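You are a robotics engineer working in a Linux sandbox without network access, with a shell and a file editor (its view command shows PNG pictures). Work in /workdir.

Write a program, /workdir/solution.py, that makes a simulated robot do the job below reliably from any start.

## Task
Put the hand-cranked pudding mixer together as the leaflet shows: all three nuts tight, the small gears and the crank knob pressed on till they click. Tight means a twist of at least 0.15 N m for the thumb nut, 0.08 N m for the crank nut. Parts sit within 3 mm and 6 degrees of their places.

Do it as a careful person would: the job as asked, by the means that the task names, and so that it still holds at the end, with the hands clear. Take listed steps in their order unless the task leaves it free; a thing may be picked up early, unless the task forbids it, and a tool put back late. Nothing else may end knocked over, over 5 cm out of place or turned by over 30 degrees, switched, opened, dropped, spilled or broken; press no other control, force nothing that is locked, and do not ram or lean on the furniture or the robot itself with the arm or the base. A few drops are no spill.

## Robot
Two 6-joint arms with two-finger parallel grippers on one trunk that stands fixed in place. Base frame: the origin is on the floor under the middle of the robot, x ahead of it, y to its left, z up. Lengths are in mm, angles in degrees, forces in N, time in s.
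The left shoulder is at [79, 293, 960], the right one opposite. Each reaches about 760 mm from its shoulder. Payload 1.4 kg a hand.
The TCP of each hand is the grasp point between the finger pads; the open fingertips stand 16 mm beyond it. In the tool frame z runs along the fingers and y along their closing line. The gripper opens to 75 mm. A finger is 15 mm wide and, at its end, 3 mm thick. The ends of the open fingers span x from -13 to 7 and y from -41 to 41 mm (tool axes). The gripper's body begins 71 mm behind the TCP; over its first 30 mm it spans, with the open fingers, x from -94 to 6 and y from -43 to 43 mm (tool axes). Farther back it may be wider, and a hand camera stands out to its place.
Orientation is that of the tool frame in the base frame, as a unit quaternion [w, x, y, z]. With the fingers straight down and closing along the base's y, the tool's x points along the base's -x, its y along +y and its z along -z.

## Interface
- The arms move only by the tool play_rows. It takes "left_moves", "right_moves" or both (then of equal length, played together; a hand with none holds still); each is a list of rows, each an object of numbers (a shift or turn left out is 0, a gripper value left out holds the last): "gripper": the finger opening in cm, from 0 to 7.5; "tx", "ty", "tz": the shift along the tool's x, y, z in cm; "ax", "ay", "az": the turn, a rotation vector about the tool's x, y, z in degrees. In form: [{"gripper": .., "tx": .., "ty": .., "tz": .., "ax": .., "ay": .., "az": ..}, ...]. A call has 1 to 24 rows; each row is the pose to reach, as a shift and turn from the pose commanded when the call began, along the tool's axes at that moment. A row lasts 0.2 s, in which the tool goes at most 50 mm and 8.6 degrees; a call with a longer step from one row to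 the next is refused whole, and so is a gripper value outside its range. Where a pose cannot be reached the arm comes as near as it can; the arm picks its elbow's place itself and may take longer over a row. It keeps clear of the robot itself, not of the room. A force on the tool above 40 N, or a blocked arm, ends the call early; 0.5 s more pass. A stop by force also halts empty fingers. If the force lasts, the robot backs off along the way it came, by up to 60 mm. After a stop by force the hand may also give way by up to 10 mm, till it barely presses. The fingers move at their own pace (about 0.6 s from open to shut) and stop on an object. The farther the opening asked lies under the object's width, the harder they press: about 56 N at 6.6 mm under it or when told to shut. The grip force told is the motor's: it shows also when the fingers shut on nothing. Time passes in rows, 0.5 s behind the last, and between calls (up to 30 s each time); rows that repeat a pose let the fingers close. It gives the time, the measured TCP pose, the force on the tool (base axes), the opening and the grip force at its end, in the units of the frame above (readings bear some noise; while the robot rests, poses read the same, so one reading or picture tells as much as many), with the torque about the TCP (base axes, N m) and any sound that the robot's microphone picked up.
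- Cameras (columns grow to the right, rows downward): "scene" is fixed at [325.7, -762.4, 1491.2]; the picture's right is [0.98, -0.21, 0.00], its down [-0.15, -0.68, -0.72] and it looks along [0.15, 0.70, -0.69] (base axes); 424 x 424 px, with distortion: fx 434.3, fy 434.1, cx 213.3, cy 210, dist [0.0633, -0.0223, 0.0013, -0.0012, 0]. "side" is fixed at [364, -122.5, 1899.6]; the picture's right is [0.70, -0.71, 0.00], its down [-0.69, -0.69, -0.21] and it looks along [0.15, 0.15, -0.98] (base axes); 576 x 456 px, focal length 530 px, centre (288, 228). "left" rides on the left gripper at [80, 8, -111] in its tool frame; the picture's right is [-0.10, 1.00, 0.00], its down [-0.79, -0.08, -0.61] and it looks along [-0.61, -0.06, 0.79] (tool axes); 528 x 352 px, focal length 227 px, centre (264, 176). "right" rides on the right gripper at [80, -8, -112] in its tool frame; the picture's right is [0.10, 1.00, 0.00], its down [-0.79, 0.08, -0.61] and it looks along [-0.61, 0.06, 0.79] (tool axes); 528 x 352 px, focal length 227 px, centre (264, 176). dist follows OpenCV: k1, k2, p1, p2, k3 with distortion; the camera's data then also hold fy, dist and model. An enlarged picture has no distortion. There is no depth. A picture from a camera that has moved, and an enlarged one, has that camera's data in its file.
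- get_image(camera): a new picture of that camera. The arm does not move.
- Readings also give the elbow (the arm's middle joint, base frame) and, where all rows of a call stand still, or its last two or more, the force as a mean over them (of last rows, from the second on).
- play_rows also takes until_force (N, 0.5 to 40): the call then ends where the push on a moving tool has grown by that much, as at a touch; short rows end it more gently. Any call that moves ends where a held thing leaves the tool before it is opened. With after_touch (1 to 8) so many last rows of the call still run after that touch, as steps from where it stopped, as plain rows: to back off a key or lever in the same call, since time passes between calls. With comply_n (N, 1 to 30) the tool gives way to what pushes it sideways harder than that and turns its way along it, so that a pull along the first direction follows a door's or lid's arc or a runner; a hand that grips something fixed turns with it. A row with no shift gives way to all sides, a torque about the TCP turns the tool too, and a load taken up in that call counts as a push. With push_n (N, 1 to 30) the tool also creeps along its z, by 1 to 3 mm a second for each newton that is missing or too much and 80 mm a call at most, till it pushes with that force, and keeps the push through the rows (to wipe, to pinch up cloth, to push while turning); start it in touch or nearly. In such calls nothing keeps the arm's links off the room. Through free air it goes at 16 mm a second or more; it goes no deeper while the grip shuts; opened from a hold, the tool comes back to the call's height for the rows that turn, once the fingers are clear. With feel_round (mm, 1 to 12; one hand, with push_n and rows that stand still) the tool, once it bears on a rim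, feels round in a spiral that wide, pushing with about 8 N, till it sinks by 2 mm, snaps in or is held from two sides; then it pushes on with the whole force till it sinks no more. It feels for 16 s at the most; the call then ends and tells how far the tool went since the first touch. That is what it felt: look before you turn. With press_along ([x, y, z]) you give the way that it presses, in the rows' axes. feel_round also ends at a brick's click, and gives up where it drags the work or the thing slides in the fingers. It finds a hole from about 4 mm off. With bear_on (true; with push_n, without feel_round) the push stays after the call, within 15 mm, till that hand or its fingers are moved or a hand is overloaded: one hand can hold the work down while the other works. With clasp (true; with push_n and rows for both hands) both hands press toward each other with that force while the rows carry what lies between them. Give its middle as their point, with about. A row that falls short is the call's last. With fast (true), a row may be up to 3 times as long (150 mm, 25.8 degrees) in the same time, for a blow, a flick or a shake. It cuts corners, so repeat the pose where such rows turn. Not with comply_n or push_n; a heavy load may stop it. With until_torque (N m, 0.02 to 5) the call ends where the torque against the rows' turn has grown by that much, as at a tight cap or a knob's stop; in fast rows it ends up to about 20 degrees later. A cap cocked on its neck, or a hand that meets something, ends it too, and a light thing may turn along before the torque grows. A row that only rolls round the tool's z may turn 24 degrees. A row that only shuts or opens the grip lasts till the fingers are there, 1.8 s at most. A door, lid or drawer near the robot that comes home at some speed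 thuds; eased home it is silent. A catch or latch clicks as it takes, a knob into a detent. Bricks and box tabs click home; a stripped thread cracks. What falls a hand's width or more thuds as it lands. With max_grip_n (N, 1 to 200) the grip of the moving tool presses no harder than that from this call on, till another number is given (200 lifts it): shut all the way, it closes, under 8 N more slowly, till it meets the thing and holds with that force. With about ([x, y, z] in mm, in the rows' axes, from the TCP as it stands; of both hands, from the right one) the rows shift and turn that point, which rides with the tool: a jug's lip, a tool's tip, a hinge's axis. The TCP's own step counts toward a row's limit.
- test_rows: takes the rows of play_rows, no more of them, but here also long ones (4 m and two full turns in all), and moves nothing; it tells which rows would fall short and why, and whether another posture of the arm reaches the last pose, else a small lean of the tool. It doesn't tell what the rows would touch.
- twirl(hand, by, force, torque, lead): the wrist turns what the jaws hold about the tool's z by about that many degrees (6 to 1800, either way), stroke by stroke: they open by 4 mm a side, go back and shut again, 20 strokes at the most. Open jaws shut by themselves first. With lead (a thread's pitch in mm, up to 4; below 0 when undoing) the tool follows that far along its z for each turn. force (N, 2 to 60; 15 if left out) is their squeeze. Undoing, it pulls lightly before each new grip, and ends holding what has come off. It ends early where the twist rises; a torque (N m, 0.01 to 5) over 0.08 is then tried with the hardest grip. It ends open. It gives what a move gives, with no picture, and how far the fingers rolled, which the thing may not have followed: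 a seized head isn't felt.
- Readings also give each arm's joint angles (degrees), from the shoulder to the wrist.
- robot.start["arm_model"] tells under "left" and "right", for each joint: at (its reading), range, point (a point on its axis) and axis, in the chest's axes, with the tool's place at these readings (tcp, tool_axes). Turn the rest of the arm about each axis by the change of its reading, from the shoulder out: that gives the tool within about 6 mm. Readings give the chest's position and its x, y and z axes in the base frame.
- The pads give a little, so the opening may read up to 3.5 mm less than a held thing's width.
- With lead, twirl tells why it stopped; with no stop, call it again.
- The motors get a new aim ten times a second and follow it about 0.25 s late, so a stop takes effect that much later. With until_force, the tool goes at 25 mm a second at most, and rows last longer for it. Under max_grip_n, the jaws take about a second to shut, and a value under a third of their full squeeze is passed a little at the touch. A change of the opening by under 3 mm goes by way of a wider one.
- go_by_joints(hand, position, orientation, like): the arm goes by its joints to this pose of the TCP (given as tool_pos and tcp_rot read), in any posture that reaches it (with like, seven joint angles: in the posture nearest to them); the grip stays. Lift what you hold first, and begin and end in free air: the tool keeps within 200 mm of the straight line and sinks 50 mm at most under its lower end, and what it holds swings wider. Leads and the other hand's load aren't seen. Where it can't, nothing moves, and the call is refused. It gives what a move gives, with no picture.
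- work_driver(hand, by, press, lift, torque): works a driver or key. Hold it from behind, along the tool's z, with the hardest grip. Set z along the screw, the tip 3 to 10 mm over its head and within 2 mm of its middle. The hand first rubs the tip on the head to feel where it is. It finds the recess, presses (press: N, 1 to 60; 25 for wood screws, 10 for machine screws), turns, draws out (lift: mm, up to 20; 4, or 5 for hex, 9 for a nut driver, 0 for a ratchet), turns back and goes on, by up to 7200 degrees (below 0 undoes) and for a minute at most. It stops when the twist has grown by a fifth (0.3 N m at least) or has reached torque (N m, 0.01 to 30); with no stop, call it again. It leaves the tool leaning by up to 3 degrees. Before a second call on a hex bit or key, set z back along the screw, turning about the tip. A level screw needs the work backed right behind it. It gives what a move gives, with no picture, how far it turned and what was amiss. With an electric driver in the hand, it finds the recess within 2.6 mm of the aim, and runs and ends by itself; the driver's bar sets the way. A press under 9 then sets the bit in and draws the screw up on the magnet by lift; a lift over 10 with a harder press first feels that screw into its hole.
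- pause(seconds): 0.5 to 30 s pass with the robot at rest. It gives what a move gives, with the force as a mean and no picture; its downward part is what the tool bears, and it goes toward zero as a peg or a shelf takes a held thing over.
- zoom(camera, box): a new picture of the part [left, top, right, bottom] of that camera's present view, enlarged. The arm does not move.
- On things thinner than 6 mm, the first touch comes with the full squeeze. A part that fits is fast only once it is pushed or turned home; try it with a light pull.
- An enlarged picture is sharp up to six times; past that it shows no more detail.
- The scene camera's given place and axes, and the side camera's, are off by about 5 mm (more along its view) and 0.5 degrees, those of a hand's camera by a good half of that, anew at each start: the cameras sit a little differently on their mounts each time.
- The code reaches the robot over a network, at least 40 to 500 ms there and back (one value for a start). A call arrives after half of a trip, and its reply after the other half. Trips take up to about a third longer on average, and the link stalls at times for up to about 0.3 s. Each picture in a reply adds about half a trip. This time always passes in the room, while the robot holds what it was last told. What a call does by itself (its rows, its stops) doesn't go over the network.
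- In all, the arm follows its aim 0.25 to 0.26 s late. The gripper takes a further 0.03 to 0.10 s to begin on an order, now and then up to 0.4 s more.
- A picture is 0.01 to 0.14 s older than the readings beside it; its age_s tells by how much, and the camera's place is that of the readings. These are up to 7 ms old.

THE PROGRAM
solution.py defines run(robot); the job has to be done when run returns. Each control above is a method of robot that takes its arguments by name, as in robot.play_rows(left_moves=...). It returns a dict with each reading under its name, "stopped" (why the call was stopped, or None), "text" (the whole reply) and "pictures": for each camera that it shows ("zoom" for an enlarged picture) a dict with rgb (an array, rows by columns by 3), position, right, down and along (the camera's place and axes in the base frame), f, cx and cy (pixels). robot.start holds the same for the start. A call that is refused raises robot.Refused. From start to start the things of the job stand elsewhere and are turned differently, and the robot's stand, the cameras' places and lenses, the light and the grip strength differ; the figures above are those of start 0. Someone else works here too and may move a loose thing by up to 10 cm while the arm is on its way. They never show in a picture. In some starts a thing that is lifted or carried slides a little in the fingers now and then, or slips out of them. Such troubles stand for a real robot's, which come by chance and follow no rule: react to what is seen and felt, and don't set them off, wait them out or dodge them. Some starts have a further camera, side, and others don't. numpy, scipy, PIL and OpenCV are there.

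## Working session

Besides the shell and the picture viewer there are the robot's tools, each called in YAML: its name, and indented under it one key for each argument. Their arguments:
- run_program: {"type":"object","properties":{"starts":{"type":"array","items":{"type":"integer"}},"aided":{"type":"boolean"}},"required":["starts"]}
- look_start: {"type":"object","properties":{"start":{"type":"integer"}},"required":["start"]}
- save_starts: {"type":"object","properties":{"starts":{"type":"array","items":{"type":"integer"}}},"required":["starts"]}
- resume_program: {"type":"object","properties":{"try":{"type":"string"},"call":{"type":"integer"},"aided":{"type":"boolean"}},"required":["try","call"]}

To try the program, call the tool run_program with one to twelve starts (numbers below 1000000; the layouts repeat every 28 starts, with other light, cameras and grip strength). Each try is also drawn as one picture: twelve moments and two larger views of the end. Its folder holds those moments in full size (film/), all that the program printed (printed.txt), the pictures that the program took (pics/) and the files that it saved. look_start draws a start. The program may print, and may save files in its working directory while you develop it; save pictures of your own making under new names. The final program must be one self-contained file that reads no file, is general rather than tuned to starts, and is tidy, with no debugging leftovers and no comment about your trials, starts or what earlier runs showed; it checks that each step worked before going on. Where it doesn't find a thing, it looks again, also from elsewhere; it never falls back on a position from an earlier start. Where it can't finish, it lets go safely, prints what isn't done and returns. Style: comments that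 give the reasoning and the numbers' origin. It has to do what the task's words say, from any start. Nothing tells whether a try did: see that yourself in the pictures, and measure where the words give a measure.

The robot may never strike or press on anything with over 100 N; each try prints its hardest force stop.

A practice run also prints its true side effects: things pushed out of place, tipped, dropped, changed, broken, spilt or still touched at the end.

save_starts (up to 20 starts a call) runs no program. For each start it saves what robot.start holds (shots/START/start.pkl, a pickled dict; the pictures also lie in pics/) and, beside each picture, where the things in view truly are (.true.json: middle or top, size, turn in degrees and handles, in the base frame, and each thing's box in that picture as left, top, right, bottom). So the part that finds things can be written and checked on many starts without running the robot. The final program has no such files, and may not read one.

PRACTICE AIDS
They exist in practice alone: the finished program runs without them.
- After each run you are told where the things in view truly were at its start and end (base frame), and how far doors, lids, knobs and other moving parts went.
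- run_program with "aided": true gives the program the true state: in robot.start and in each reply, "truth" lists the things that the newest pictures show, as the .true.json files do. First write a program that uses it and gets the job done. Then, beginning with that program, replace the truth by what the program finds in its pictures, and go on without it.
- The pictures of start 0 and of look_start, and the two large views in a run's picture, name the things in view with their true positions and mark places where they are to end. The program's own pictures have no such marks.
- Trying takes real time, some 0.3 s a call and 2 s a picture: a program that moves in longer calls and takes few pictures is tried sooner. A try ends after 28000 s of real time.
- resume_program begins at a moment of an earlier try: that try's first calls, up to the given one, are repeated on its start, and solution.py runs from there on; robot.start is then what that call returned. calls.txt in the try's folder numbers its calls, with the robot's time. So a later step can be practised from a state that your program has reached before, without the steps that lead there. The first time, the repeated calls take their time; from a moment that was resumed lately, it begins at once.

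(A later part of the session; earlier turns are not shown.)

```bash
cd /workdir && sed -n 520,1050p solution.py
```

```text
def underside(corners):
    """A grid of points all over the foot of a convex piece."""
    outline = cv2.convexHull(corners[:, :2].astype(np.float32))
    xs, ys = (np.arange(low + 2, high, 8.0) for low, high in zip(corners.min(0)[:2], corners.max(0)[:2]))
    inside = [(x, y) for x in xs for y in ys if cv2.pointPolygonTest(outline, (x, y), False) > 0]
    return at_height(np.reshape(inside, (-1, 2)), corners[:, 2].min())


ANY = range(0, 360, 15)
ALONG = (0, 180)


class Kind:
    """A kind of thing, and how it is held.

    period: the turn after which it looks the same (0 if round); spins: those after which it fits
    the same; handles: for each, the lowest point that the fingertips reach on the upright line
    through it, its width, and the hand's headings that fit. All but the first are makeshifts."""

    def __init__(self, name, shape, count=1, period=360, spins=ANY, handles=()):
        self.name, self.shape, self.count, self.period = name, shape, count, period
        self.spins, self.handles = spins, handles
        self.height = shape.corners[:, 2].max()
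        self.rim = at_height(evenly(cv2.convexHull(shape.corners[:, :2].astype(np.float32))[:, 0], 12), 0)
        self.points = np.concatenate([shape.corners] + [underside(corners) for corners in shape.hulls])
        self.middle = (self.rim.min(0) + self.rim.max(0)) / 2
        self.extent = lengths(self.rim - self.middle).max()
        self.part, self.lean, self.stance, self.waists = self, 0, np.eye(4), []


BOWL = Kind("bowl", bowl_shape(), period=180)
TRAY = Kind("tray", tray_shape(), 2, 180)
TUBE = Kind("holder tube", tube_shape(), 2, 0)      # these stand fixed on one of the trays
BEATER = Kind("beater", beater_shape(), 2, 90, ANY, [((0, 0, 77), 8, ANY)])
BRIDGE = Kind("bridge", bridge_shape(), 1, 180, ALONG, [((0, 0, 24), 8, ANY)])
THUMB_NUT = Kind("thumb nut", nut_shape(14, 15, 4.27), 2, 20, ANY, [((0, 0, 3.5), 28, ANY), ((0, 0, 9.2), 28, ANY)])
SMALL_GEAR = Kind("small gear", small_gear_shape(), 2, 30, ANY, [((0, 0, 3), 23, ANY), ((0, 0, 7), 23, ANY)])
LARGE_GEAR = Kind("large gear", large_gear_shape(), 1, 60, range(0, 360, 60), [((0, 0, 15), 20, ANY)])
COVER = Kind("cover", cover_shape(), 1, 180, ALONG,
             [((0, 0, 8), 59, ALONG), ((0, 0, 14), 59, ALONG), ((30, 0, 14), 59, ALONG), ((-30, 0, 14), 59, ALONG)])
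CRANK = Kind("crank arm", crank_shape(), 1, 360, ALONG,
             [((0, 0, 2.5), 28.4, (*range(-30, 31, 15), *range(150, 211, 15))),
              ((29, 0, 2), 15, ALONG), ((THROW, 0, 11), 8, ANY), ((THROW, 0, 14.5), 8, ANY)])
CRANK_NUT = Kind("crank nut", nut_shape(12, 13, 3.23), 1, 20, ANY, [((0, 0, 3.5), 24, ANY), ((0, 0, 9.2), 24, ANY)])
KNOB = Kind("crank knob", knob_shape(), 1, 0, ANY, [((0, 0, 19), 24, ANY)])
LID = Kind("splash lid", lid_shape(), 2, 360, (0,), [((0, 60, 13), 20, ANY)])
PARTS = (BEATER, BRIDGE, THUMB_NUT, SMALL_GEAR, LARGE_GEAR, COVER, CRANK, CRANK_NUT, KNOB, LID)


# For the parts that can turn over (the flat ones don't): the height and the width at which the fingers then
# take them, what shows of their foot, the leans at which they come to rest, which are those of the faces of
# their convex hull, and the leans from which they fall on their feet.
FALLS = {BEATER: (85, 8, None, (84, 108), (0,)),
         THUMB_NUT: (9, 28, foot_shape(4.27, 9.8), (90, 180), (10, 25, 38)),
         CRANK_NUT: (8, 24, foot_shape(3.23, 8.4), (90, 180), (10, 25, 38)),
         SMALL_GEAR: (6, 23, foot_shape(3.1), (90, 180), (10, 25, 38)),
         LARGE_GEAR: (6, 49.5, foot_shape(4.2), (90, 128, 180), (10, 25, 40, 50)),
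         KNOB: (26, 24, foot_shape(4.1), (82, 180), (0, 10)),
         CRANK: (4, 28.4, None, (90, 108, 167), (10, 25, 38, 72, 78))}


class Fallen(Kind):
    """A part that lies on its side or on its head: turned by `spin` about its own z, and then leaning over
    by `lean` degrees about y. The fingers take it along y, and may let go at one of the leans `release`."""

    def __init__(self, part, lean, spin=0):
        height, width, foot, rests, feet = FALLS[part]
        R, waist = rot([0, lean, 0]) @ rot([0, 0, spin]), height * UP
        if part is CRANK and abs(R[1, 0]) > 0.65:       # its arm is in the way at the hub, so the pin serves
            waist, width, feet = np.array([THROW, 0, 17.5]), 8, feet[:3]
        lowest = (part.shape.edges(1000 * R[1])[0] @ R[2]).min()
        stance = pose(-(R @ waist) * [1, 1, 0] - lowest * UP, R)
        # A hand can tip by some 100 degrees over the table, so a part on its head is first laid on its side.
        self.release = [angle for angle in (*feet, rests[0], rests[0] + 10) if 25 < lean - angle < 110]
        shape = Group([(shape, stance) for shape in (part.shape, foot) if shape])
        # A beater can at least be carried by its foot.
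        waists = apply(stance, [waist] + [10 * UP] * (part is BEATER))
        # The fingertips reach 5 mm past the waist, so that the part can't be squeezed out.
        handles = [np.r_[x, y, max(z - 5, 2.5)] for x, y, z in waists]
        if lean == 180:
            super().__init__(part.name, shape, 0, part.period, ANY, [(handles[0], width, ANY)])
        else:
            super().__init__(part.name, shape, 0, 360, (0,), [(handle, width, ALONG) for handle in handles])
            self.waists = waists
        self.part, self.lean, self.stance = part, lean, stance


@functools.lru_cache(None)
def stances(part, propped=False):
    """The ways in which a part comes to rest by itself or, if asked, also against something."""
    if part not in FALLS:
        return (part,)
    leans = FALLS[part][3]
    if part is CRANK:
        return part, *(Fallen(part, lean, spin) for lean in leans for spin in ((83, -83) if lean < 135 else (180,)))
    between = [lean for lean in (30, 60, 120, 150) if propped and min(abs(lean - other) for other in leans) > 12]
    return part, *(Fallen(part, lean) for lean in (*between, *leans))


class Thing:
    def __init__(self, kind, T):
        self.kind, self.shape, self.T = kind, kind.shape, T
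        self.tight = self.moved = False


def as_it_lies(part, T):
    """The thing for a part at pose T, whichever way up that is."""
    kind = part
    if part in FALLS and lean_of(T) > 40:
        kind = stances(part)[-1]
        if lean_of(T) < 160:
            kind = Fallen(part, *Rotation.from_matrix(T[:3, :3]).as_euler("ZYZ", degrees=True)[1:])
    return Thing(kind, T @ inv(kind.stance))


# ======================================================================================
# Pictures, and fitting shapes to their edges
# ======================================================================================

def sample(image, pixels):
    grid = np.asarray(pixels, np.float32).reshape(len(pixels), -1, 2)
    values = cv2.remap(image, grid, None, cv2.INTER_LINEAR, borderMode=cv2.BORDER_REPLICATE)
    return values.reshape(np.shape(pixels)[:-1] + image.shape[2:])


def brightness(colours):
    return (colours[..., 0] + colours[..., 1] + colours[..., 2]) / 3


class View:
    """A picture with the pose T of its camera (x right, y down, z along the view)."""

    def __init__(self, picture, T=None, cover=()):
        self.rgb = np.asarray(picture["rgb"])
        self.size = np.array(self.rgb.shape[1::-1])
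        self.f = float(picture["f"])
        self.centre = np.array([picture["cx"], picture["cy"]]) - 0.5     # pixel middles
        if picture.get("dist") is not None:
            lens = np.array([[self.f, 0, self.centre[0]], [0, self.f, self.centre[1]], [0, 0, 1]])
            self.rgb = cv2.undistort(self.rgb, lens, np.array(picture["dist"], float))
        self.told = camera_pose(picture)
        self.T = self.told if T is None else T
        self.cover = list(cover)        # (shape, pose in the camera's frame): the own hand
        self.free = None                # if given: 1 for the pixels that no known thing explains

    @property
    def eye(self):
        return self.T[:3, 3]

    def moved(self, T):
        """The same picture, taken as from another pose, with nothing known to hide it."""
        view = copy.copy(self)
        view.T, view.cover = T, []
        return view

    def without(self, things, decks=()):
        """The same view, with the hand and the (shape, pose) things blotted out of its grain. The
        decks stay as they are, since parts may lie on them."""
        view = copy.copy(self)
        view.free = np.ones(self.rgb.shape[:2], np.uint8)
        things = [(shape, self.T @ T) for shape, T in self.cover] + list(things)
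        patches = [(apply(T, corners), 0) for shape, T in things for corners in shape.hulls]
        patches += [(deck, 1) for deck in decks]
        for corners, free in sorted(patches, key=lambda patch: patch[0][:, 2].max() + patch[1]):
            if self.local(corners)[:, 2].min() > 20:
                outline = cv2.convexHull(self.pixels(corners).round().astype(np.int32))
                cv2.fillConvexPoly(view.free, outline, free)
                cv2.polylines(view.free, [outline], True, 0, 9)     # allows for 3 mm of error
        return view

    def frame(self, points, margin):
        """A box to enlarge that holds the points; six times is the most that gains detail."""
        pixels = self.pixels(points)
        low, high = pixels.min(0), pixels.max(0)
        share = ((high - low + 2 * margin * self.scale(np.mean(points, 0))) / self.size).max()
        size = np.round(self.size * np.clip(share, 1 / 6, 1))
        corner = np.clip(np.round((low + high - size) / 2), 0, self.size - size)
        return np.r_[corner, corner + size].astype(int).tolist()

    def local(self, points):
        return (points - self.eye) @ self.T[:3, :3]

    def pixels(self, points):
        local = self.local(np.asarray(points, float))
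        return self.f * local[..., :2] / np.maximum(local[..., 2:], 1.0) + self.centre

    def scale(self, point):
        """Pixels to the mm at that point."""
        return self.f / max(self.local(np.asarray(point, float))[2], 40.0)

    def frames(self, points):
        """Which points are in the picture, by 3 pixels or more."""
        u, v = self.pixels(points).T
        return (u > 3) & (u < self.size[0] - 4) & (v > 3) & (v < self.size[1] - 4) & (self.local(points)[:, 2] > 20)

    def shows(self, points, things=()):
        """Which points are in the picture and not behind the hand or the (shape, pose) things."""
        shown = self.frames(points)
        blockers = [(shape, self.T @ T, 1.2) for shape, T in self.cover]
        for shape, T, grow in blockers + [(shape, T, 0.0) for shape, T in things]:
            back = inv(T)
            shown[shown] = ~shape.hides(apply(back, self.eye), apply(back, points[shown]), grow)
        return shown

    # Only the latest results are kept: for all the views of a search they would fill half a gigabyte.
    @functools.lru_cache(8)
    def blurred(self, sigma):
        return cv2.GaussianBlur(self.rgb.astype(np.float32), (0, 0), sigma)

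    @functools.lru_cache(8)
    def grain(self, sigma=0):
        """Edge strength times (cos, sin) of twice the edge's angle, spread by `sigma` pixels.

        Clutter averages out to nothing in such a map, while an outline adds up."""
        if sigma:
            return cv2.GaussianBlur(self.grain(), (0, 0), sigma) * math.hypot(1, sigma / 1.4)
        image = self.blurred(0.8)
        gx, gy = (cv2.Sobel(image, cv2.CV_32F, *d, scale=0.25) for d in ((1, 0), (0, 1)))
        level = (brightness(image) + 25) ** 2 / 3
        parts = np.dstack([brightness(gx * gx - gy * gy) / level, 2 * brightness(gx * gy) / level])
        return parts * ((1 if self.free is None else self.free) / (lengths(parts) + 0.15 ** 2))[..., None]

    def agreement(self, edges, poses, blur, most=160):
        """For each pose: how well the picture's grain follows the edges (own frame), within `blur` mm.
        With several columns of weights, there is a score for each."""
        if len(edges[0]) < 8 or not len(poses):
            return np.zeros(len(poses))
        if len(edges[0]) > most:
            edges = [part[np.linspace(0, len(part) - 1, most).astype(int)] for part in edges]
        points, tangents, weights = (np.asarray(part, np.float32) for part in edges)
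        local = (inv(self.T)[:3] @ poses).astype(np.float32).transpose(1, 0, 2)
        sigma = min(max(blur * self.f / max(float(local[2, :, 3].mean()), 40), 1), 24)
        image = self.grain(round(1.4 ** round(math.log(sigma, 1.4))))       # a few widths serve for all
        scores = []
        for first in range(0, len(poses), 200):     # in batches that fit the processor's cache
            turns, shifts = local[:, first:first + 200, :3], local[:, first:first + 200, 3:]
            (x, y, z), (dx, dy, dz) = turns @ points.T + shifts, turns @ tangents.T
            z = np.maximum(z, 20)
            x, y = x / z, y / z
            dx, dy = dx - x * dz, dy - y * dz
            u, v = self.f * x + float(self.centre[0]), self.f * y + float(self.centre[1])
            grain = cv2.remap(image, u, v, cv2.INTER_LINEAR)
            xx, yy = dx * dx, dy * dy
            match = (grain[..., 0] * (yy - xx) - grain[..., 1] * 2 * dx * dy) / (xx + yy + 1e-9)
            scores.append(np.minimum(match, 1) @ weights)
        return np.concatenate(scores) / (weights.sum(0) + 1e-9)

    def outline(self, shape, T, things=()):
        """The shape's visible edge samples (own frame): points, tangents, weights."""
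        points, tangents, weights = shape.edges(apply(inv(T), self.eye))
        shown = self.shows(apply(T, points), [(shape, T), *things])
        return points[shown], tangents[shown], weights[shown]

    def across(self, points, tangents):
        """Pixels of edge points, and unit vectors across the edge there."""
        pixels = self.pixels(points)
        along = unit(self.pixels(points + 0.1 * tangents) - pixels)
        return pixels, np.stack([-along[..., 1], along[..., 0]], -1)

    def steps_near(self, pixels, normals, reach, keep=4):
        """The strongest colour steps within `reach` pixels across each edge sample.

        Returns their offsets in pixels and their strengths (0 to 1). Strength is contrast
        relative to the brightness there, so that shade and sunlight count alike."""
        stride = max(1, round(reach / 14))
        offsets = np.arange(-math.ceil(reach / stride) - 2, math.ceil(reach / stride) + 3) * stride
        line = pixels[:, None] + offsets[:, None] * normals[:, None]
        along = np.stack([normals[:, 1], -normals[:, 0]], 1)[:, None] * 1.5 * stride
        image = self.blurred(0.7 * stride)
        before, middle, after = (sample(image, line + k * along) for k in (-1, 0, 1))
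        profile = (before + middle + after) / 3
        slope = lengths(profile[:, 2:] - profile[:, :-2])
        askew = lengths(after - before)[:, 1:-1] / 1.5
        contrast = np.maximum(slope - askew, 0) / (brightness(profile[:, 1:-1]) + 25)
        left, peak, right = slope[:, :-2], slope[:, 1:-1], slope[:, 2:]
        strength = contrast[:, 1:-1] ** 2 / (contrast[:, 1:-1] ** 2 + 0.12 ** 2)
        strength *= (peak >= left) & (peak > right)
        place = offsets[2:-2] + stride * (right - left) / (2 * np.maximum(2 * peak - left - right, 1e-3))
        best = np.argsort(-strength, 1)[:, :keep]
        return np.take_along_axis(place, best, 1), np.take_along_axis(strength, best, 1)


def camera_pose(picture):
    axes = np.c_[picture["right"], picture["down"], picture["along"]]
    return pose(picture["position"], Rotation.from_matrix(axes).as_matrix())


class Fit:
    """A fitted pose T, the share `score` of its visible edges that the pictures bear out, that share among the
    edges of the `weakest` direction, their length `seen` in mm, and the information matrix `info` of T."""

    def __init__(self, T, score=0.0, weakest=0.0, seen=0.0, info=None):
        self.T, self.score, self.weakest, self.seen = T, score, weakest, seen
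        self.info = np.zeros((6, 6)) if info is None else info


def edge_terms(view, shape, T, things, reach):
    """For the visible samples: how each moves across its edge per step of T (pixels), the
    picture's steps near it, their strengths, the sample's weight and normal, and pixels to the mm."""
    points, tangents, weights = view.outline(shape, T, things)
    if len(points) < 4:
        return None
    points = apply(T, points)
    pixels, normals = view.across(points, tangents @ T[:3, :3].T)
    local = view.local(points)
    scale = view.f / local[:, 2]
    sway = np.c_[normals, -(normals * local[:, :2]).sum(1) / local[:, 2]] * scale[:, None]
    sway = sway @ view.T[:3, :3].T
    rows = np.c_[sway, np.radians(np.cross(points - T[:3, 3], sway))]
    offsets, strengths = view.steps_near(pixels, normals, max(3.0, reach * np.median(scale)))
    return rows, offsets, strengths, weights, normals, scale


def fit(views, shape, T, spread, things=(), reach=2.0, anchor=None):
    """Draw the shape from pose T onto the edges in the views.

    `spread` holds six standard deviations round `anchor` (T if left out); `reach` is how far
    in mm the edges may lie from where T puts them."""
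    prior = np.diag(np.asarray(spread, float) ** -2)
    anchor = T if anchor is None else anchor
    reaches = [reach]
    while reaches[-1] > 0.7:
        reaches.append(reaches[-1] / 2.2)
    for reach in reaches + reaches[-1:]:
        terms = [t for t in (edge_terms(v, shape, T, things, reach) for v in views) if t]
        if not terms:
            return Fit(T)
        rows, offsets, strengths, weights, normals, scale = map(np.concatenate, zip(*terms))
        step, pull = np.zeros(6), gap(anchor, T)
        for width in (0.6, 0.5, 0.4, 0.3, 0.3, 0.3):
            # Each sample is shared among its steps by their nearness; 0.15 stands for "none".
            sigma = np.maximum(width * reach * scale, 0.7)
            miss = offsets - (rows @ step)[:, None]
            like = strengths * np.exp(-0.5 * (miss / sigma[:, None]) ** 2)
            share = like / (like.sum(1, keepdims=True) + 0.15) * (weights / sigma ** 2)[:, None]
            info = rows.T @ (rows * share.sum(1)[:, None])
            step = np.linalg.solve(info + prior, rows.T @ (share * offsets).sum(1) + prior @ pull)
        T = nudged(T, step)
    miss = (offsets - (rows @ step)[:, None]) / np.maximum(0.3 * scale, 0.9)[:, None]
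    borne = (strengths * np.exp(-0.5 * miss ** 2)).max(1)
    dealt = weights[:, None] * (normals @ ring(1, 16).T) ** 8
    return Fit(T, float(borne @ weights / weights.sum()), float((borne @ dealt / (dealt.sum(0) + 1e-9)).min()),
               weights.sum() * shape.pitch, info)


def poses_at(xs, ys, zs, yaws):
    """Upright poses on a grid."""
    x, y, z, yaw = (part.ravel() for part in np.meshgrid(xs, ys, zs, np.radians(yaws)))
    poses = np.tile(np.eye(4), (len(x), 1, 1))
    poses[:, :3, 3] = np.c_[x, y, z]
    poses[:, 0, 0], poses[:, 1, 0] = np.cos(yaw), np.sin(yaw)
    poses[:, 1, 1], poses[:, 0, 1] = np.cos(yaw), -np.sin(yaw)
    return poses


def peaks(poses, scores, count, apart):
    """The best poses that lie at least `apart` mm from each other, with their scores."""
    found, scores = [], scores.copy()
    while len(found) < count and len(scores) and scores.max() > 0:
        best = scores.argmax()
        found.append((poses[best], scores[best]))
        scores[lengths(poses[:, :3, 3] - poses[best, :3, 3]) < apart] = 0
    return found


# ======================================================================================
# The arm's geometry
# ======================================================================================

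DOWN = np.diag([-1.0, 1.0, -1.0])


def facing(yaw, tilt=0.0):
    """Tool axes: fingers down, camera behind them as seen along `yaw`, tipped forward by `tilt`."""
    return rot([0, 0, yaw]) @ rot([0, -tilt, 0]) @ DOWN


class Linkage:
    """Kinematics of one arm. Joints: base yaw, three pitches, wrist yaw and roll, with the
    signs of the right arm; the lengths are those of robot.start["arm_model"]."""

    UPPER, FORE, BEND = 264.0, math.hypot(245, 60), math.degrees(math.atan2(60, 245))
    HUB, WRIST, HAND, ASIDE = 20.0, 74.0, 166.3, 44.0
    # The joints' ranges; the elbow is kept from quite straight, where it could not be steered.
    LOW, HIGH = np.array([-148, -88, 19, -88, 2, -118.0]), np.array([148, 118, 175, 88, 178, 118.0])
    # The kg of each link that each joint bears: guesses, since the calibration scales the sag.
    BORNE = np.triu(np.tile([1.4, 1.0, 0.45, 0.4, 0.7], (6, 1)), -1)

    def __init__(self, base):
        self.base = np.array(base, float)

    def chain(self, q):
        """The tool's pose, and a point on each joint's axis with that axis."""
        out, side = heading(q[0]), heading(q[0] + 90)

        def pitched(angle):
            return math.sin(math.radians(angle)) * out + math.cos(math.radians(angle)) * UP

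        shoulder = self.base + self.HUB * out
        elbow = shoulder + self.UPPER * pitched(q[1])
        wrist = elbow + self.FORE * pitched(q[1] + q[2] - self.BEND)
        neck, across = pitched(q[1:4].sum()), pitched(q[1:4].sum() + 90)
        z = math.sin(math.radians(q[4])) * neck - math.cos(math.radians(q[4])) * side
        x = math.cos(math.radians(q[5])) * across + math.sin(math.radians(q[5])) * np.cross(z, across)
        knuckle = wrist + self.WRIST * neck
        T = pose(knuckle + self.HAND * z + self.ASIDE * x, np.c_[x, np.cross(z, x), z])
        return T, np.array([self.base, shoulder, elbow, wrist, knuckle, knuckle]), \
            np.array([UP, side, side, side, -across, z])

    def spare(self, q):
        """How many degrees the joint that is nearest to a stop is from it. The last degrees of the
        elbow add next to no reach, so there 1.5 mm of reach count as one."""
        reach = (self.UPPER + self.FORE) * (1 - math.cos(math.radians(q[2] - self.BEND) / 2))
        return float(min((q - self.LOW).min(), (self.HIGH - q).min(), reach / 1.5))

    def joints(self, T, nearest=False):
        """Joint angles for a tool pose; beyond the stretched arm None, or the nearest."""
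        x, z = T[:3, 0], T[:3, 2]
        knuckle = T[:3, 3] - self.HAND * z - self.ASIDE * x - self.base
        yaw = math.degrees(math.atan2(knuckle[1], knuckle[0]))
        out, side = heading(yaw), heading(yaw + 90)
        neck = unit(z - (z @ side) * side)
        pitch = math.degrees(math.atan2(neck @ out, neck[2])) % 360
        across = np.cross(side, neck)
        wrist = knuckle - self.WRIST * neck - self.HUB * out
        cosine = (wrist @ wrist - self.UPPER ** 2 - self.FORE ** 2) / (2 * self.UPPER * self.FORE)
        if abs(cosine) > 1 and not nearest:
            return None
        cosine = np.clip(cosine, -1, 1)
        bend = math.acos(cosine)
        shoulder = math.degrees(math.atan2(wrist @ out, wrist[2])
                                - math.atan2(self.FORE * math.sin(bend), self.UPPER + self.FORE * cosine))
        elbow = math.degrees(bend) + self.BEND
        return np.array([yaw, shoulder, elbow, pitch - shoulder - elbow,
                         math.degrees(math.acos(np.clip(-z @ side, -1, 1))),
                         math.degrees(math.atan2(x @ np.cross(z, across), x @ across))])

    def weight(self, q):
        """Gravity's torque on each joint in N m."""
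        T, points, axes = self.chain(q)
        places = [(points[1] + points[2]) / 2, (points[2] + points[3]) / 2, points[4],
                  points[5] + 35 * axes[5], apply(T, [-self.ASIDE, 0, -95])]
        moments = self.BORNE @ places - self.BORNE.sum(1)[:, None] * points
        return 0.00981 * (moments[:, 0] * axes[:, 1] - moments[:, 1] * axes[:, 0])


# ======================================================================================
# An arm: where it truly is by its readings, its moves and its camera
# ======================================================================================

class Trouble(Exception):
    """A step did not go as it should."""


# A picture that shows nothing of use may also leave a fit with no solution.
MISHAPS = (Trouble, ValueError, np.linalg.LinAlgError, cv2.error)


def between(A, B, pace):
    """Even steps from pose A to pose B, each of at most `pace` mm and 7.4 degrees: the 24 rows of
    a call then stay under half a turn."""
    step = gap(B, A)
    count = max(1, math.ceil(max(norm(step[:3]) / pace, norm(step[3:]) / 7.4)))
    return [nudged(A, step * (k + 1) / count) for k in range(count)]


class Arm:
    """Poses are true ones in the table's frame, unless they are called `read` or `aim`."""

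    # What the readings leave out: shift (mm) and tilt of the arm's base, the joints'
    # offsets, their sag per N m of gravity, a turn of the tool (degrees). The first row is the
    # usual value on this type of arm, the second how much it varies.
    USUAL = np.array([0, 0, 0, 0, -0.8, 0, 0, 0, 0, 0, 0, 0, 0, 0.03, 0.02, 0.3, 0.85, 0, 0, 0, 0.0])
    VARIES = np.array([12, 6, 5, 0.3, 0.35, 0.01, 0.7, 0.7, 1, 3, 2.5, 3.5, 0.01, 0.02, 0.08, 0.12, 0.3, 0.01,
                       0.15, 0.1, 0.01])
    PLAY = np.array([0.11, 0.05, 0.04, 0.04, 0.06, 0.06])       # slack in the joints, degrees

    def __init__(self, robot, name):
        self.robot, self.name = robot, name
        model, chest = robot.start["arm_model"][name], np.round(robot.start["chest position"])
        self.linkage = Linkage(chest + [*model["point"][0][:2], model["point"][1][2]])
        self.side = 1 if name == "left" else -1
        self.errors = self.USUAL.copy()
        self.take(robot.start)
        self.aim, self.lag, self.tries, self.adrift = self.read, np.zeros(6), 0, False
        self.told_mounts = [inv(self.read) @ camera_pose(robot.start["pictures"][name])]
        self.mount = self.told_mount = self.told_mounts[0]      # the camera in the tool's frame
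        self.camera = View(robot.start["pictures"][name])
        self.held = self.hold = self.grip = None        # the thing in the fingers, its pose there, the Grip
        self.clicked = False

    def take(self, reply):
        w, x, y, z = reply[self.name + "_tcp_rot"]
        self.read = pose(reply[self.name + "_tool_pos"], Rotation.from_quat([x, y, z, w]).as_matrix())
        self.opening = reply[self.name + "_grip_width"]

    def ask(self, control, **arguments):
        try:
            return getattr(self.robot, control)(**arguments)
        except self.robot.Refused as refusal:
            raise Trouble(f"the robot refused {control}: {refusal}") from None

    def call(self, control, **arguments):
        reply = self.ask(control, **arguments)
        self.take(reply)
        self.clicked |= bool(re.search(r"heard.*(snap|click)", reply["text"]))
        return reply

    # ---- from readings to poses and back ----

    def base_error(self):
        return nudged(pose(self.linkage.base), self.errors[:6]) @ pose(-self.linkage.base)

    def model(self, q, point=None):
        """The true pose at the joint readings q. Given a point that rides with the tool, also
        how it shifts and turns with each of the errors."""
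        weight = self.linkage.weight(q)
        T, points, axes = self.linkage.chain(q + self.errors[6:12] + self.errors[12:18] * weight)
        B = self.base_error()
        T = B @ T @ pose(R=rot(self.errors[18:]))
        if point is None:
            return T
        points = np.r_[[B[:3] @ [*self.linkage.base, 1]] * 3, apply(B, points), [T[:3, 3]] * 3]
        axes = np.r_[np.eye(3), axes @ B[:3, :3].T, T[:3, :3].T]
        turns = np.c_[np.radians(np.cross(axes, point - points)), axes].T
        return T, np.c_[np.eye(6)[:, :3], turns[:, :9], turns[:, 3:9] * weight, turns[:, 9:]]

    def truly(self, read):
        return self.model(self.linkage.joints(read, nearest=True))
```

```bash
cd /workdir && sed -n 1050,1560p solution.py
```

```text
        return self.model(self.linkage.joints(read, nearest=True))

    @property
    def T(self):
        return self.truly(self.read)

    def joints_for(self, T, spare=2.0):
        """The joint readings at which the tool is truly at T; None if it can't get there."""
        q = self.linkage.joints(inv(self.base_error()) @ T @ pose(R=rot(-self.errors[18:])), spare < 0)
        if q is None:
            return None
        read = q - self.errors[6:12] - self.errors[12:18] * self.linkage.weight(q)
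        return read if min(self.linkage.spare(q), self.linkage.spare(read)) > spare else None

    def reading_for(self, T):
        q = self.joints_for(T, spare=0.0)
        if q is None:
            raise Trouble(f"the {self.name} arm can't reach {T[:3, 3].round()}")
        return self.linkage.chain(q)[0]

    # ---- moves ----

    def play(self, aims, opening=None, after=0, **options):
        """Play poses (as read) as rows, with that opening `after` so many of them. Returns why the
        robot stopped early, if it did."""
        for first in range(0, len(aims), 24):
            rows = []
            for aim in aims[first:first + 24]:
                step = inv(self.aim) @ aim
                numbers = np.r_[step[:3, 3] / 10, rot_vector(step)].round(4).tolist()
                rows.append(dict(zip(("tx", "ty", "tz", "ax", "ay", "az"), numbers)))
                if opening is not None and first + len(rows) > after:
                    rows[-1]["gripper"] = float(opening) / 10
            reply = self.call("play_rows", **{self.name + "_moves": rows}, **options)
            stopped = reply["stopped"]
            if "as far as the arm can" in reply["text"] or norm(gap(aim, self.read)[:3]) > 45:
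                stopped = stopped or "a row fell short"
            # After a stop, or when the robot has steered by itself, only the reading tells the aim.
            self.aim = aim
            if stopped or "push_n" in options:
                self.aim, self.lag, self.tries, self.adrift = self.read, np.zeros(6), 0, True
            if stopped:
                return stopped
        return None

    def settle(self):
        """In free air the tool rests on its aim, which a load at the last stop may have hidden."""
        if self.adrift:
            self.aim, self.lag, self.tries, self.adrift = self.read, np.zeros(6), 0, False

    def line(self, aim, pace=30.0):
        """Rows from the present aim straight to another, `pace` mm or 7.4 degrees at a time."""
        return between(self.aim, aim, pace)

    def follow(self, legs, opening=None, paces=(25, 44, 25)):
        """Go along lists of joint readings, waiting a row after each so as not to cut the corner.
        The fingers move only once the first leg has taken them clear."""
        self.settle()
        aims, self.lag, self.tries, ends = [self.aim], np.zeros(6), 0, []
        for leg, pace in zip(legs, paces):
            poses = [self.linkage.chain(q)[0] for q in leg]
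            if len(between(poses[0], poses[-1], 1.0)) > 1 or leg is legs[-1]:
                for T, after in zip(poses, poses[1:] + [None]):
                    if after is None or len(between(aims[-1], after, pace)) > 1:
                        aims += between(aims[-1], T, pace)
                aims.append(aims[-1])
            ends.append(len(aims) - 1)
        stopped = self.play(aims[1:], opening, ends[0])
        if stopped:
            raise Trouble(f"the {self.name} arm was stopped on its way: {stopped}")

    def aim_for(self, T):
        return nudged(self.reading_for(T), -self.lag)

    def move(self, T, pace=30.0, opening=None, **options):
        return self.play(self.line(self.aim_for(T), pace), opening, **options)

    def approach(self, T, times=1, away=np.zeros(3)):
        """Come down on pose T from just above and aside.

        Friction and play leave the tool a few millimetres off its aim, but always by the same
        `lag`, give or take half a millimetre, when it comes the same way. So each try improves
        the mean of that lag, and the move may go on straight down without a swerve."""
        self.settle()
        aside = unit(np.cross(UP, T[:3, 3] - self.linkage.base))
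        aside = away + (aside if aside @ away >= 0 else -aside)
        for _ in range(times):
            aim = self.aim_for(T)
            via = shifted(aim, 5 * UP + 2.5 * aside)
            stopped = self.play(self.line(via, 12) + [via, shifted(aim, 2.5 * UP), aim])
            if stopped:
                raise Trouble(f"the {self.name} arm was stopped: {stopped}")
            self.tries += 1
            self.lag = self.lag + (gap(self.read, aim) - self.lag) / min(self.tries, 4)

    def rest(self, seconds=0.5):
        self.call("pause", seconds=seconds)

    # ---- the camera ----

    def cover(self):
        """What rides with the camera and hides its view."""
        back = inv(self.mount)
        hand = [(finger_shape(self.opening, edges=False), back)]
        return hand + ([(self.held.shape, back @ self.hold)] if self.held else [])

    def close_up(self, points, margin):
        """A view enlarged round the points, with `margin` mm to spare."""
        self.camera.T = self.T @ self.mount
        return self.picture(self.camera.frame(points, margin))

    def overview(self):
        """The upper half of the picture, which the fingers leave free, at twice the size."""
        width, height = (self.camera.size // 2).tolist()
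        view, beside = (self.picture([left, 0, left + width, height]) for left in (0, width))
        view.rgb, view.size = np.hstack([view.rgb, beside.rgb]), view.size * [2, 1]
        return view

    def picture(self, box=None):
        if box is None:
            picture = self.ask("get_image", camera=self.name)["pictures"][self.name]
        else:
            picture = self.ask("zoom", camera=self.name, box=box)["pictures"]["zoom"]
        # The arm creeps after a move, and the picture's own data tell where to.
        self.told_camera = camera_pose(picture)
        self.read = self.told_camera @ inv(self.told_mount)
        return View(picture, self.T @ self.mount, self.cover())

    def compare_mount(self):
        """Straight after a picture at rest: learn where the readings put the camera on the tool."""
        self.rest()
        self.told_mounts.append(inv(self.read) @ self.told_camera)
        steps = [gap(T, self.told_mounts[0]) for T in self.told_mounts]
        self.told_mount = nudged(self.told_mounts[0], np.median(steps, 0))

    def find_mount(self, views):
        """The camera sits some millimetres off its told place; the open fingers show by how much."""
        views = [view.moved(self.told_mount) for view in views]
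        fingers, spread = finger_shape(self.opening), [3, 3, 3.5, 0.25, 0.25, 0.25]
        fits = [fit(views, fingers, pose([x, y, 0]), spread, reach=3, anchor=np.eye(4))
                for x in (-4, 0, 4) for y in (-4, 0, 4)]
        self.mount = inv(max(fits, key=lambda found: found.score).T) @ self.told_mount


def calibrate(arms, sightings, T):
    """Fit the arms' errors, and the pose T of one upright thing, to sightings of that thing.

    A sighting is (arm, joint readings, the thing's pose in the camera's frame, its covariance
    there). Returns the thing's pose."""
    size = len(Arm.USUAL)
    weights = np.ones(len(sightings))
    for _ in range(6):
        H = np.diag(np.r_[np.tile(Arm.VARIES ** -2, len(arms)), 1e-4, 1e-4, 1e-4])
        b = H @ np.r_[np.concatenate([Arm.USUAL - arm.errors for arm in arms]), 0, 0, 0]
        misfits = []
        for (arm, q, seen, covariance), weight in zip(sightings, weights):
            tool, rates = arm.model(q, T[:3, 3])
            camera = tool @ arm.mount
            turn, slack = np.kron(np.eye(2), camera[:3, :3]), rates[:, 6:12] * Arm.PLAY
            info = np.linalg.inv(turn @ covariance @ turn.T + slack @ slack.T)
            J = np.zeros((6, len(b)))
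            J[:, arms.index(arm) * size:][:, :size] = rates
            J[:, -3:] = -np.eye(6)[:, [0, 1, 5]]
            miss = gap(T, camera @ seen)
            H += weight * J.T @ info @ J
            b += weight * J.T @ info @ miss
            misfits.append(math.sqrt(miss @ info @ miss / 6))
        step = np.linalg.solve(H, b)
        for k, arm in enumerate(arms):
            arm.errors = arm.errors + step[k * size:][:size]
        T = nudged(T, np.r_[step[-3:-1], 0, 0, 0, step[-1]])
        if norm(step) < 3:      # once it has closed in, let outliers count less
            weights = 1 / (1 + (np.array(misfits) / 2.5) ** 2)
    return T


# ======================================================================================
# Keeping clear: a height map of the table, and ways and viewpoints over it
# ======================================================================================

MARGIN = 14     # a moving hand keeps this far from things: it sags and cuts corners by up to 10 mm


class Relief:
    """Heights of the things on the table, over a `level` that holds wherever nothing is known."""

    CELL, CORNER, CELLS = 2.0, np.array([0, -1000]), np.array([500, 1000])

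    def __init__(self, things=(), level=TABLE, decks=()):
        self.heights = {0: np.full(self.CELLS, level, np.float32)}
        solids = [apply(thing.T, corners) for thing in things for corners in thing.shape.hulls] + list(decks)
        for corners in sorted(solids, key=lambda corners: corners[:, 2].max()):
            outline = cv2.convexHull(self.cells(corners)[:, ::-1].astype(np.int32))
            cv2.fillConvexPoly(self.heights[0], outline, max(level, float(corners[:, 2].max())))

    def cells(self, points):
        return np.clip(np.round((points[..., :2] - self.CORNER) / self.CELL), 0, self.CELLS - 1).astype(int)

    def under(self, points, beside=0):
        """The greatest height within `beside` mm of each point."""
        if beside not in self.heights:
            width = 2 * round(beside / self.CELL) + 1
            disc = cv2.getStructuringElement(cv2.MORPH_ELLIPSE, (width, width))
            self.heights[beside] = cv2.dilate(self.heights[0], disc)
        cells = self.cells(points)
        return self.heights[beside][cells[..., 0], cells[..., 1]]

    def room(self, points, beside):
        """The least height of the points over what lies within `beside` mm of them."""
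        return float((points[..., 2] - self.under(points, beside)).min())


def in_own_way(arm, points):
    """Whether a hand there comes too near the robot's stand, its trunk or the arm's own foot.

    The numbers bound the poses that test_rows turns down."""
    x, y, z = points.T
    foot = np.hypot(x - arm.linkage.base[0], y - arm.linkage.base[1]) < 95
    return bool((((z < 875) & (x < 205)) | foot | ((y * arm.side < 150) & (x < 130))).any())


def body_of(arm, opening=None):
    """Points on the hand and what it holds, in the tool's frame."""
    points = hand_points(round(arm.opening if opening is None else opening), arm.side)
    return np.r_[points, apply(arm.hold, arm.held.kind.points)] if arm.held else points


def swing(a, b):
    """Joint readings from a to b, all joints moving evenly."""
    return list(np.linspace(a, b, math.ceil(np.abs(b - a).max() / 1.2) + 2))


def climb(arm, T, body, relief):
    """Joint readings along a way up from pose T, and the heights there. Straight up is always
    clear; where the arm's reach ends, the hand draws in or leans as far as there is room."""
    inward = unit((arm.linkage.base - T[:3, 3]) * [1, 1, 0])
    steps = [np.r_[rise * UP + way * shift * inward, way * lean * np.cross(UP, inward)]
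             for rise, shift, lean in ((5, 2, 0), (5, 0, 1), (3, 4, 0), (3, 0, 2), (1, 5, 0), (1, 0, 2))
             for way in (1, -1)]
    path, heights = [arm.joints_for(T, spare=-90)], [T[2, 3]]
    while heights[-1] < TABLE + 400 and len(path) < 120:
        options = []
        for cost, step in enumerate([np.r_[6 * UP, 0, 0, 0]] + steps):
            if options and min(options)[0] <= cost:
                break
            q, points = arm.joints_for(nudged(T, step), spare=0.0), apply(nudged(T, step), body)
            if q is not None and (not cost or relief.room(points, 6) > 4 and not in_own_way(arm, points)):
                options.append((cost + 3 * max(6 - arm.linkage.spare(q), 0), cost, q, step))
        if not options:
            break
        _, _, q, step = min(options)
        T = nudged(T, step)
        path.append(q)
        heights.append(T[2, 3])
    return path, heights


def way_to(arm, T, relief, least, opening=None):
    """Three legs of joint readings that lead to pose T: up, across and down. The hand crosses as low
    as the margin allows, but above the height `least`."""
    arm.reading_for(T)
    body = body_of(arm, max(arm.opening, opening or 0))
    ends = [climb(arm, end, body, relief) for end in (arm.T, T)]

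    def is_clear(path):
        # On a short way the arm has no time to stray.
        margin = MARGIN if np.abs(path[0] - path[-1]).max() > 3 else 4
        for k, q in enumerate(path[::3] + path[-1:]):
            points = apply(arm.model(q), body)
            if relief.room(points, margin) < margin or points[:, 2].min() < least or k and in_own_way(arm, points):
                return False
        return True

    # Where the even swing is not clear, a stop halfway helps: with the elbow opened, or anywhere.
    detours = [np.zeros(6), np.array([0, 12, -25, 8, 0, 0]), *np.random.default_rng(0).normal(0, 16, (60, 6))]
    low, high = sorted([arm.T[2, 3], T[2, 3]])
    for detour in detours:
        for height in [0, *np.arange(low + 25, high, 30)] + [high + more for more in (0, 20, 45, 80, 120, 180, 250)]:
            up, down = (path[:np.searchsorted(heights, height) + 1] for path, heights in ends)
            halfway = (up[-1] + down[-1]) / 2 + detour
            across = swing(up[-1], halfway) + swing(halfway, down[-1])
            if arm.linkage.spare(halfway) > 0 and is_clear([up[-1], down[-1]]) and is_clear(across):
                return up, across, down[::-1]
    raise Trouble(f"the {arm.name} arm has no clear way to {T[:3, 3].round()}")


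def viewpoints(arm, point, distances, relief, furthest):
    """Clear poses, as (pose, joints, turn, tilt), whose camera sees the point past the fingertips.

    No part of the hand goes beyond x = `furthest`, behind which the leaflet stands."""
    out = point - arm.linkage.base
    body, found = body_of(arm), []
    for distance in distances:
        # The fingers hide the lower half of the picture; this ray is the middle of the upper half.
        seen = arm.mount[:3, 3] + distance * np.array([-0.34, 0, 0.94])
        for turn in (0, -25, 25, -50, 50, -75, 75, -100, 100):
            for tilt in (0, -15, 15, 30, 45):
                R = facing(math.degrees(math.atan2(out[1], out[0])) + turn, tilt)
                T = pose(point - R @ seen, R)
                q = arm.joints_for(T, spare=6.0)
                # Nearer than 220 mm to the trunk, or far across it, the other arm would be in the way.
                if q is not None and T[0, 3] > 220 and -75 < q[0] * arm.side < 80:
                    points = apply(T, body)
                    clear = relief.room(points, MARGIN) > MARGIN and points[:, 0].max() < furthest
                    if clear and not in_own_way(arm, points):
                        found.append((T, q, turn, tilt))
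    return found


# ======================================================================================
# Planning: which hand takes a part how, so that it can also put it where it belongs
# ======================================================================================

class Grip:
    """A way to hold a part. hold: its pose in the tool's frame; gape: the opening next to it.

    On a part that lies on its side, the hand may also `bank` round the part's own axis."""

    def __init__(self, kind, handle, turn, tilt, spare=14.0, bank=0):
        point, self.width, _ = kind.handles[handle]
        self.kind, self.handle, self.tilt, self.gape = kind, handle, tilt, min(self.width + spare, 75.0)
        self.cost = math.hypot(tilt, 1.5 * bank) / 12 + 2.5 * (handle > 0) + 2 * (spare < 14)
        # A fingertip is a wedge whose end spans x = -4 to 6 at z = 15 to 16. The handle's upright
        # line leaves by that end, and one of these corners is the lowest point.
        R = facing(turn, tilt)
        tip = np.array([1 + 2.5 * math.sin(math.radians(tilt)), 0, 15])
        drop = -((np.array([[5.8, 0, 16], [-3, 0, 16]]) - tip) @ R[2]).min()
        self.hold = inv(pose(point + drop * UP - R @ tip, R))
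        if bank:
            waist = pose(kind.waists[handle])
            self.hold = self.hold @ waist @ pose(R=rot(bank * kind.stance[:3, 2])) @ inv(waist)
        # How high over its grip the hand waits: clear of a low part, and round a tall one's tip.
        self.rise = min(kind.height - point[2] + 14, 30.0)

    def holds(self, opening):
        """Whether the fingers have shut on the handle and nothing else. Their pads give by 0.5 to 3.5 mm,
        and a tray's rim would add 3 mm."""
        return self.width - 4.5 < opening < self.width + 0.3


@functools.lru_cache(None)
def grips_of(kind, makeshift):
    """The grips in which the hand is clear of the part itself and of the table. The more it is
    tilted, the farther it reaches, and the lower its camera hangs."""
    tilts = (0, 10, 20, 30, 38, 45, 50, 53, 56, 60, 65, 70)
    tilts += (-10, -20, -30, -35, -40, -45) if kind.lean else (-12, -24) if makeshift else ()
    if makeshift:
        grips = [Grip(kind, handle, turn + more, tilt, 7.0) for handle, (_, _, turns) in enumerate(kind.handles)
                 for turn in turns for more in ((0, 7.5) if turns is ANY else (0,)) for tilt in tilts]
        # Coming straight down, the lower finger of a banked hand needs more room to pass the part.
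        grips += [Grip(kind, handle, turn, tilt, 14 + bank / 4, way * bank) for handle in range(len(kind.waists))
                  for turn in ALONG for tilt in tilts[::2] for bank in (12, 24, 36, 48) for way in (1, -1)]
    else:
        grips = [Grip(kind, 0, turn, tilt) for turn in kind.handles[0][2] for tilt in tilts]
    thing = Thing(kind, upright([500, 0, TABLE]))
    relief = Relief([thing])
    return [grip for grip in grips if relief.room(
        apply(thing.T @ inv(grip.hold), hand_points(round(max(grip.width + 16, grip.gape)), 1)), 0) > 1]


def hover_over(arm, T, rise):
    """Where the hand waits and looks before it goes to pose T round a part: `rise` mm higher,
    and drawn back along the fingers if it must be."""
    for back in (0.0, 0.5, 1.0):
        way = (1 - back) * UP - back * T[:3, 2]
        hover = shifted(T, rise * way / way[2])
        if arm.joints_for(shifted(hover, 6 * UP)) is not None:
            return hover
    return None


def strain(arm, T, opening, relief):
    """How awkward a pose of the hand is: 0 if not at all, None if it is out of the question."""
    q = arm.joints_for(T, spare=2.5)
    if q is None or not -80 < q[0] * arm.side < 85:
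        return None
    hand = hand_points(round(opening), arm.side)
    points, tips = apply(T, hand), hand[:, 2] > -25
    if relief.room(points[tips], 0) < 1 or relief.room(points[~tips], 6) < 3 or in_own_way(arm, points):
        return None
    cramped = sum(relief.room(points[tips], beside) < 1 or relief.room(points[~tips], 2 * beside + 4) < 7
                  for beside in (2, 4, 8))
    return 1.2 * cramped + max(0, 12 - arm.linkage.spare(q)) / 4 + abs(q[5]) / 200


def pinches(T, grip, relief):
    """Whether fingers that shut at pose T would catch something else with the part, such as a tray's rim.
    They are followed 4 mm into the part, since that thing may be nearer than it was seen to be."""
    hand = np.concatenate([hand_points(round(grip.width) + more, 1) for more in (-8, 0, 8)])
    return relief.room(apply(T, hand[hand[:, 2] > -25]), 0) < 1


def is_trapped(arm, T, grip, relief):
    """Whether the hand at pose T can't rise straight up far enough to be clear of the things round it."""
    points = apply(T, np.r_[hand_points(round(grip.width), arm.side), apply(grip.hold, grip.kind.rim)])
    return arm.joints_for(shifted(T, max(MARGIN - relief.room(points, 30), 0) * UP)) is None


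def hidden_share(arm, T, grip, relief):
    """The share of the part that other things hide from the camera of a hand at pose T."""
    rim, handle = grip.kind.rim, np.array(grip.kind.handles[grip.handle][0])
    points = apply(T @ grip.hold, np.r_[rim, (rim + handle * [1, 1, 0]) / 2] + (handle[2] + 3) * UP)
    sights = points + (apply(T, arm.mount[:3, 3]) - points) * np.linspace(0.1, 0.9, 33)[:, None, None]
    return float((sights[..., 2] < relief.under(sights)).any(0).mean())


class Move:
    """An arm takes a part in a grip and brings it to the pose `goal`."""

    def __init__(self, cost, arm, grip, goal=None):
        self.cost, self.arm, self.grip, self.goal = cost, arm, grip, goal


def takings(arms, kind, T, relief, makeshift=False):
    """The ways to take a part that stands at T, best first; the relief is that of all else."""
    found = []
    for arm in arms:
        for grip in grips_of(kind, makeshift):
            tool = T @ inv(grip.hold)
            cost = strain(arm, tool, grip.gape, relief)
            if cost is not None and not pinches(tool, grip, relief):
                hover = hover_over(arm, tool, grip.rise)
                waiting = None if hover is None else strain(arm, hover, grip.gape, relief)
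                if waiting is not None:
                    cost = max(cost, waiting) + 5 * is_trapped(arm, tool, grip, relief)
                    cost += 6 * hidden_share(arm, tool, grip, relief)
                    found.append(Move(cost + grip.cost, arm, grip))
    return sorted(found, key=lambda move: move.cost)


def bringing(takes, goals, rise, relief):
    """The best of those ways that also brings the part down on one of the goals from `rise` mm above."""
    best, tried = None, set()
    for take in takes:
        if best and best.cost <= take.cost:
            break
        if take.grip.kind.spins is ANY:       # then all headings of the hand come to the same
            if (take.arm, take.grip.tilt) in tried:
                continue
            tried.add((take.arm, take.grip.tilt))
        for goal in goals:
            tool = goal @ inv(take.grip.hold)
            cost = strain(take.arm, tool, take.grip.gape, relief)
            above = None if cost is None else take.arm.joints_for(shifted(tool, rise * UP))
            if above is not None:
                # A part may come to lie 2 or 3 degrees askew in the fingers, which takes 8 to 13 mm more reach.
                spare = take.arm.linkage.spare(above)
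                cost += take.cost + max(0, 10 - spare) / 1.5 + max(0, 16 - spare) / 6
                cost += 8 * hidden_share(take.arm, tool, take.grip, relief)
                if not best or cost < best.cost:
                    best = Move(cost, take.arm, take.grip, goal)
    return best


@functools.lru_cache(None)
def tippings(grip):
    """The poses, on the floor at the origin, to which a hand in that grip can tip a fallen part and let
    it go, each with how awkward it is; best first."""
    kind, found = grip.kind, []
    for lean in kind.release:
        for way in (1, -1):
            T = pose(R=facing(0, grip.tilt + way * (kind.lean - lean))) @ grip.hold
            T = shifted(T, -apply(T, kind.shape.corners)[:, 2].min() * UP)
            hand = hand_points(round(grip.gape), 1)
            heights = apply(T @ inv(grip.hold), hand)[:, 2]
            if abs(lean_of(T @ kind.stance) - lean) < 2 and heights.min() > 1 and heights[hand[:, 2] < -25].min() > 7:
                found.append(((lean - kind.release[0]) / 12, T))
    return found


def spun(seats, spins):
    return [seat @ upright([0, 0, 0], spin) for seat in seats for spin in spins]


def turn_left(goals, T):
    """How awkward the turn from pose T to the nearest of the goals is."""
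    return min(abs(wrap(yaw_of(T) - yaw_of(goal))) for goal in goals) / 30


def reach_of(arms, point):
    """The arm that is nearest to a point, and its distance as seen from above."""
    return min(((norm((point - arm.linkage.base)[:2]), arm) for arm in arms), key=lambda pair: pair[0])[::-1]


def rim_grips():
    """Poses of the tool, in the bowl's frame, with a finger on either side of its wall.

    The wall leans out by 12 degrees, and its middle is at radius 90 where the fingertips come."""
    wall = pose([90, 0, 73], rot([0, 11.9, 0]))
    return [upright([0, 0, 0], round_by) @ wall @ pose(R=facing(flip, tilt)) @ pose([-1, 0, -15])
            for round_by in range(0, 360, 15) if 40 < round_by % 180 < 140 for flip in (90, -90) for tilt in (0, 15)]


def slide_poses(A, B):
    step = gap(B, A)
    count = math.ceil(max(norm(step[:3]) / 15, abs(step[5]) / 7, 1))
    return [nudged(A, step * k / count) for k in range(count + 1)]


def footprint(T):
    """Outline of the room that the mixer needs at pose T, for a hand to get at what stands next to it."""
    points = np.concatenate([ring(118)] + [ring(48, at=(way * STUD, 0)) for way in (-1, 1)])
    return apply(T, at_height(points, 0))[:, :2]


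def swept_by(poses, things):
    """Those of the things that the bowl would touch, or come to stand too near to, on its slide.
    Low things only meet its foot, and not if it moves away from them."""
    middles = np.array([T[:2, 3] for T in poses])
    ears = np.array([apply(T, [way * STUD, 0, 0])[:2] for T in poses for way in (-1, 1)])
    found = []
```

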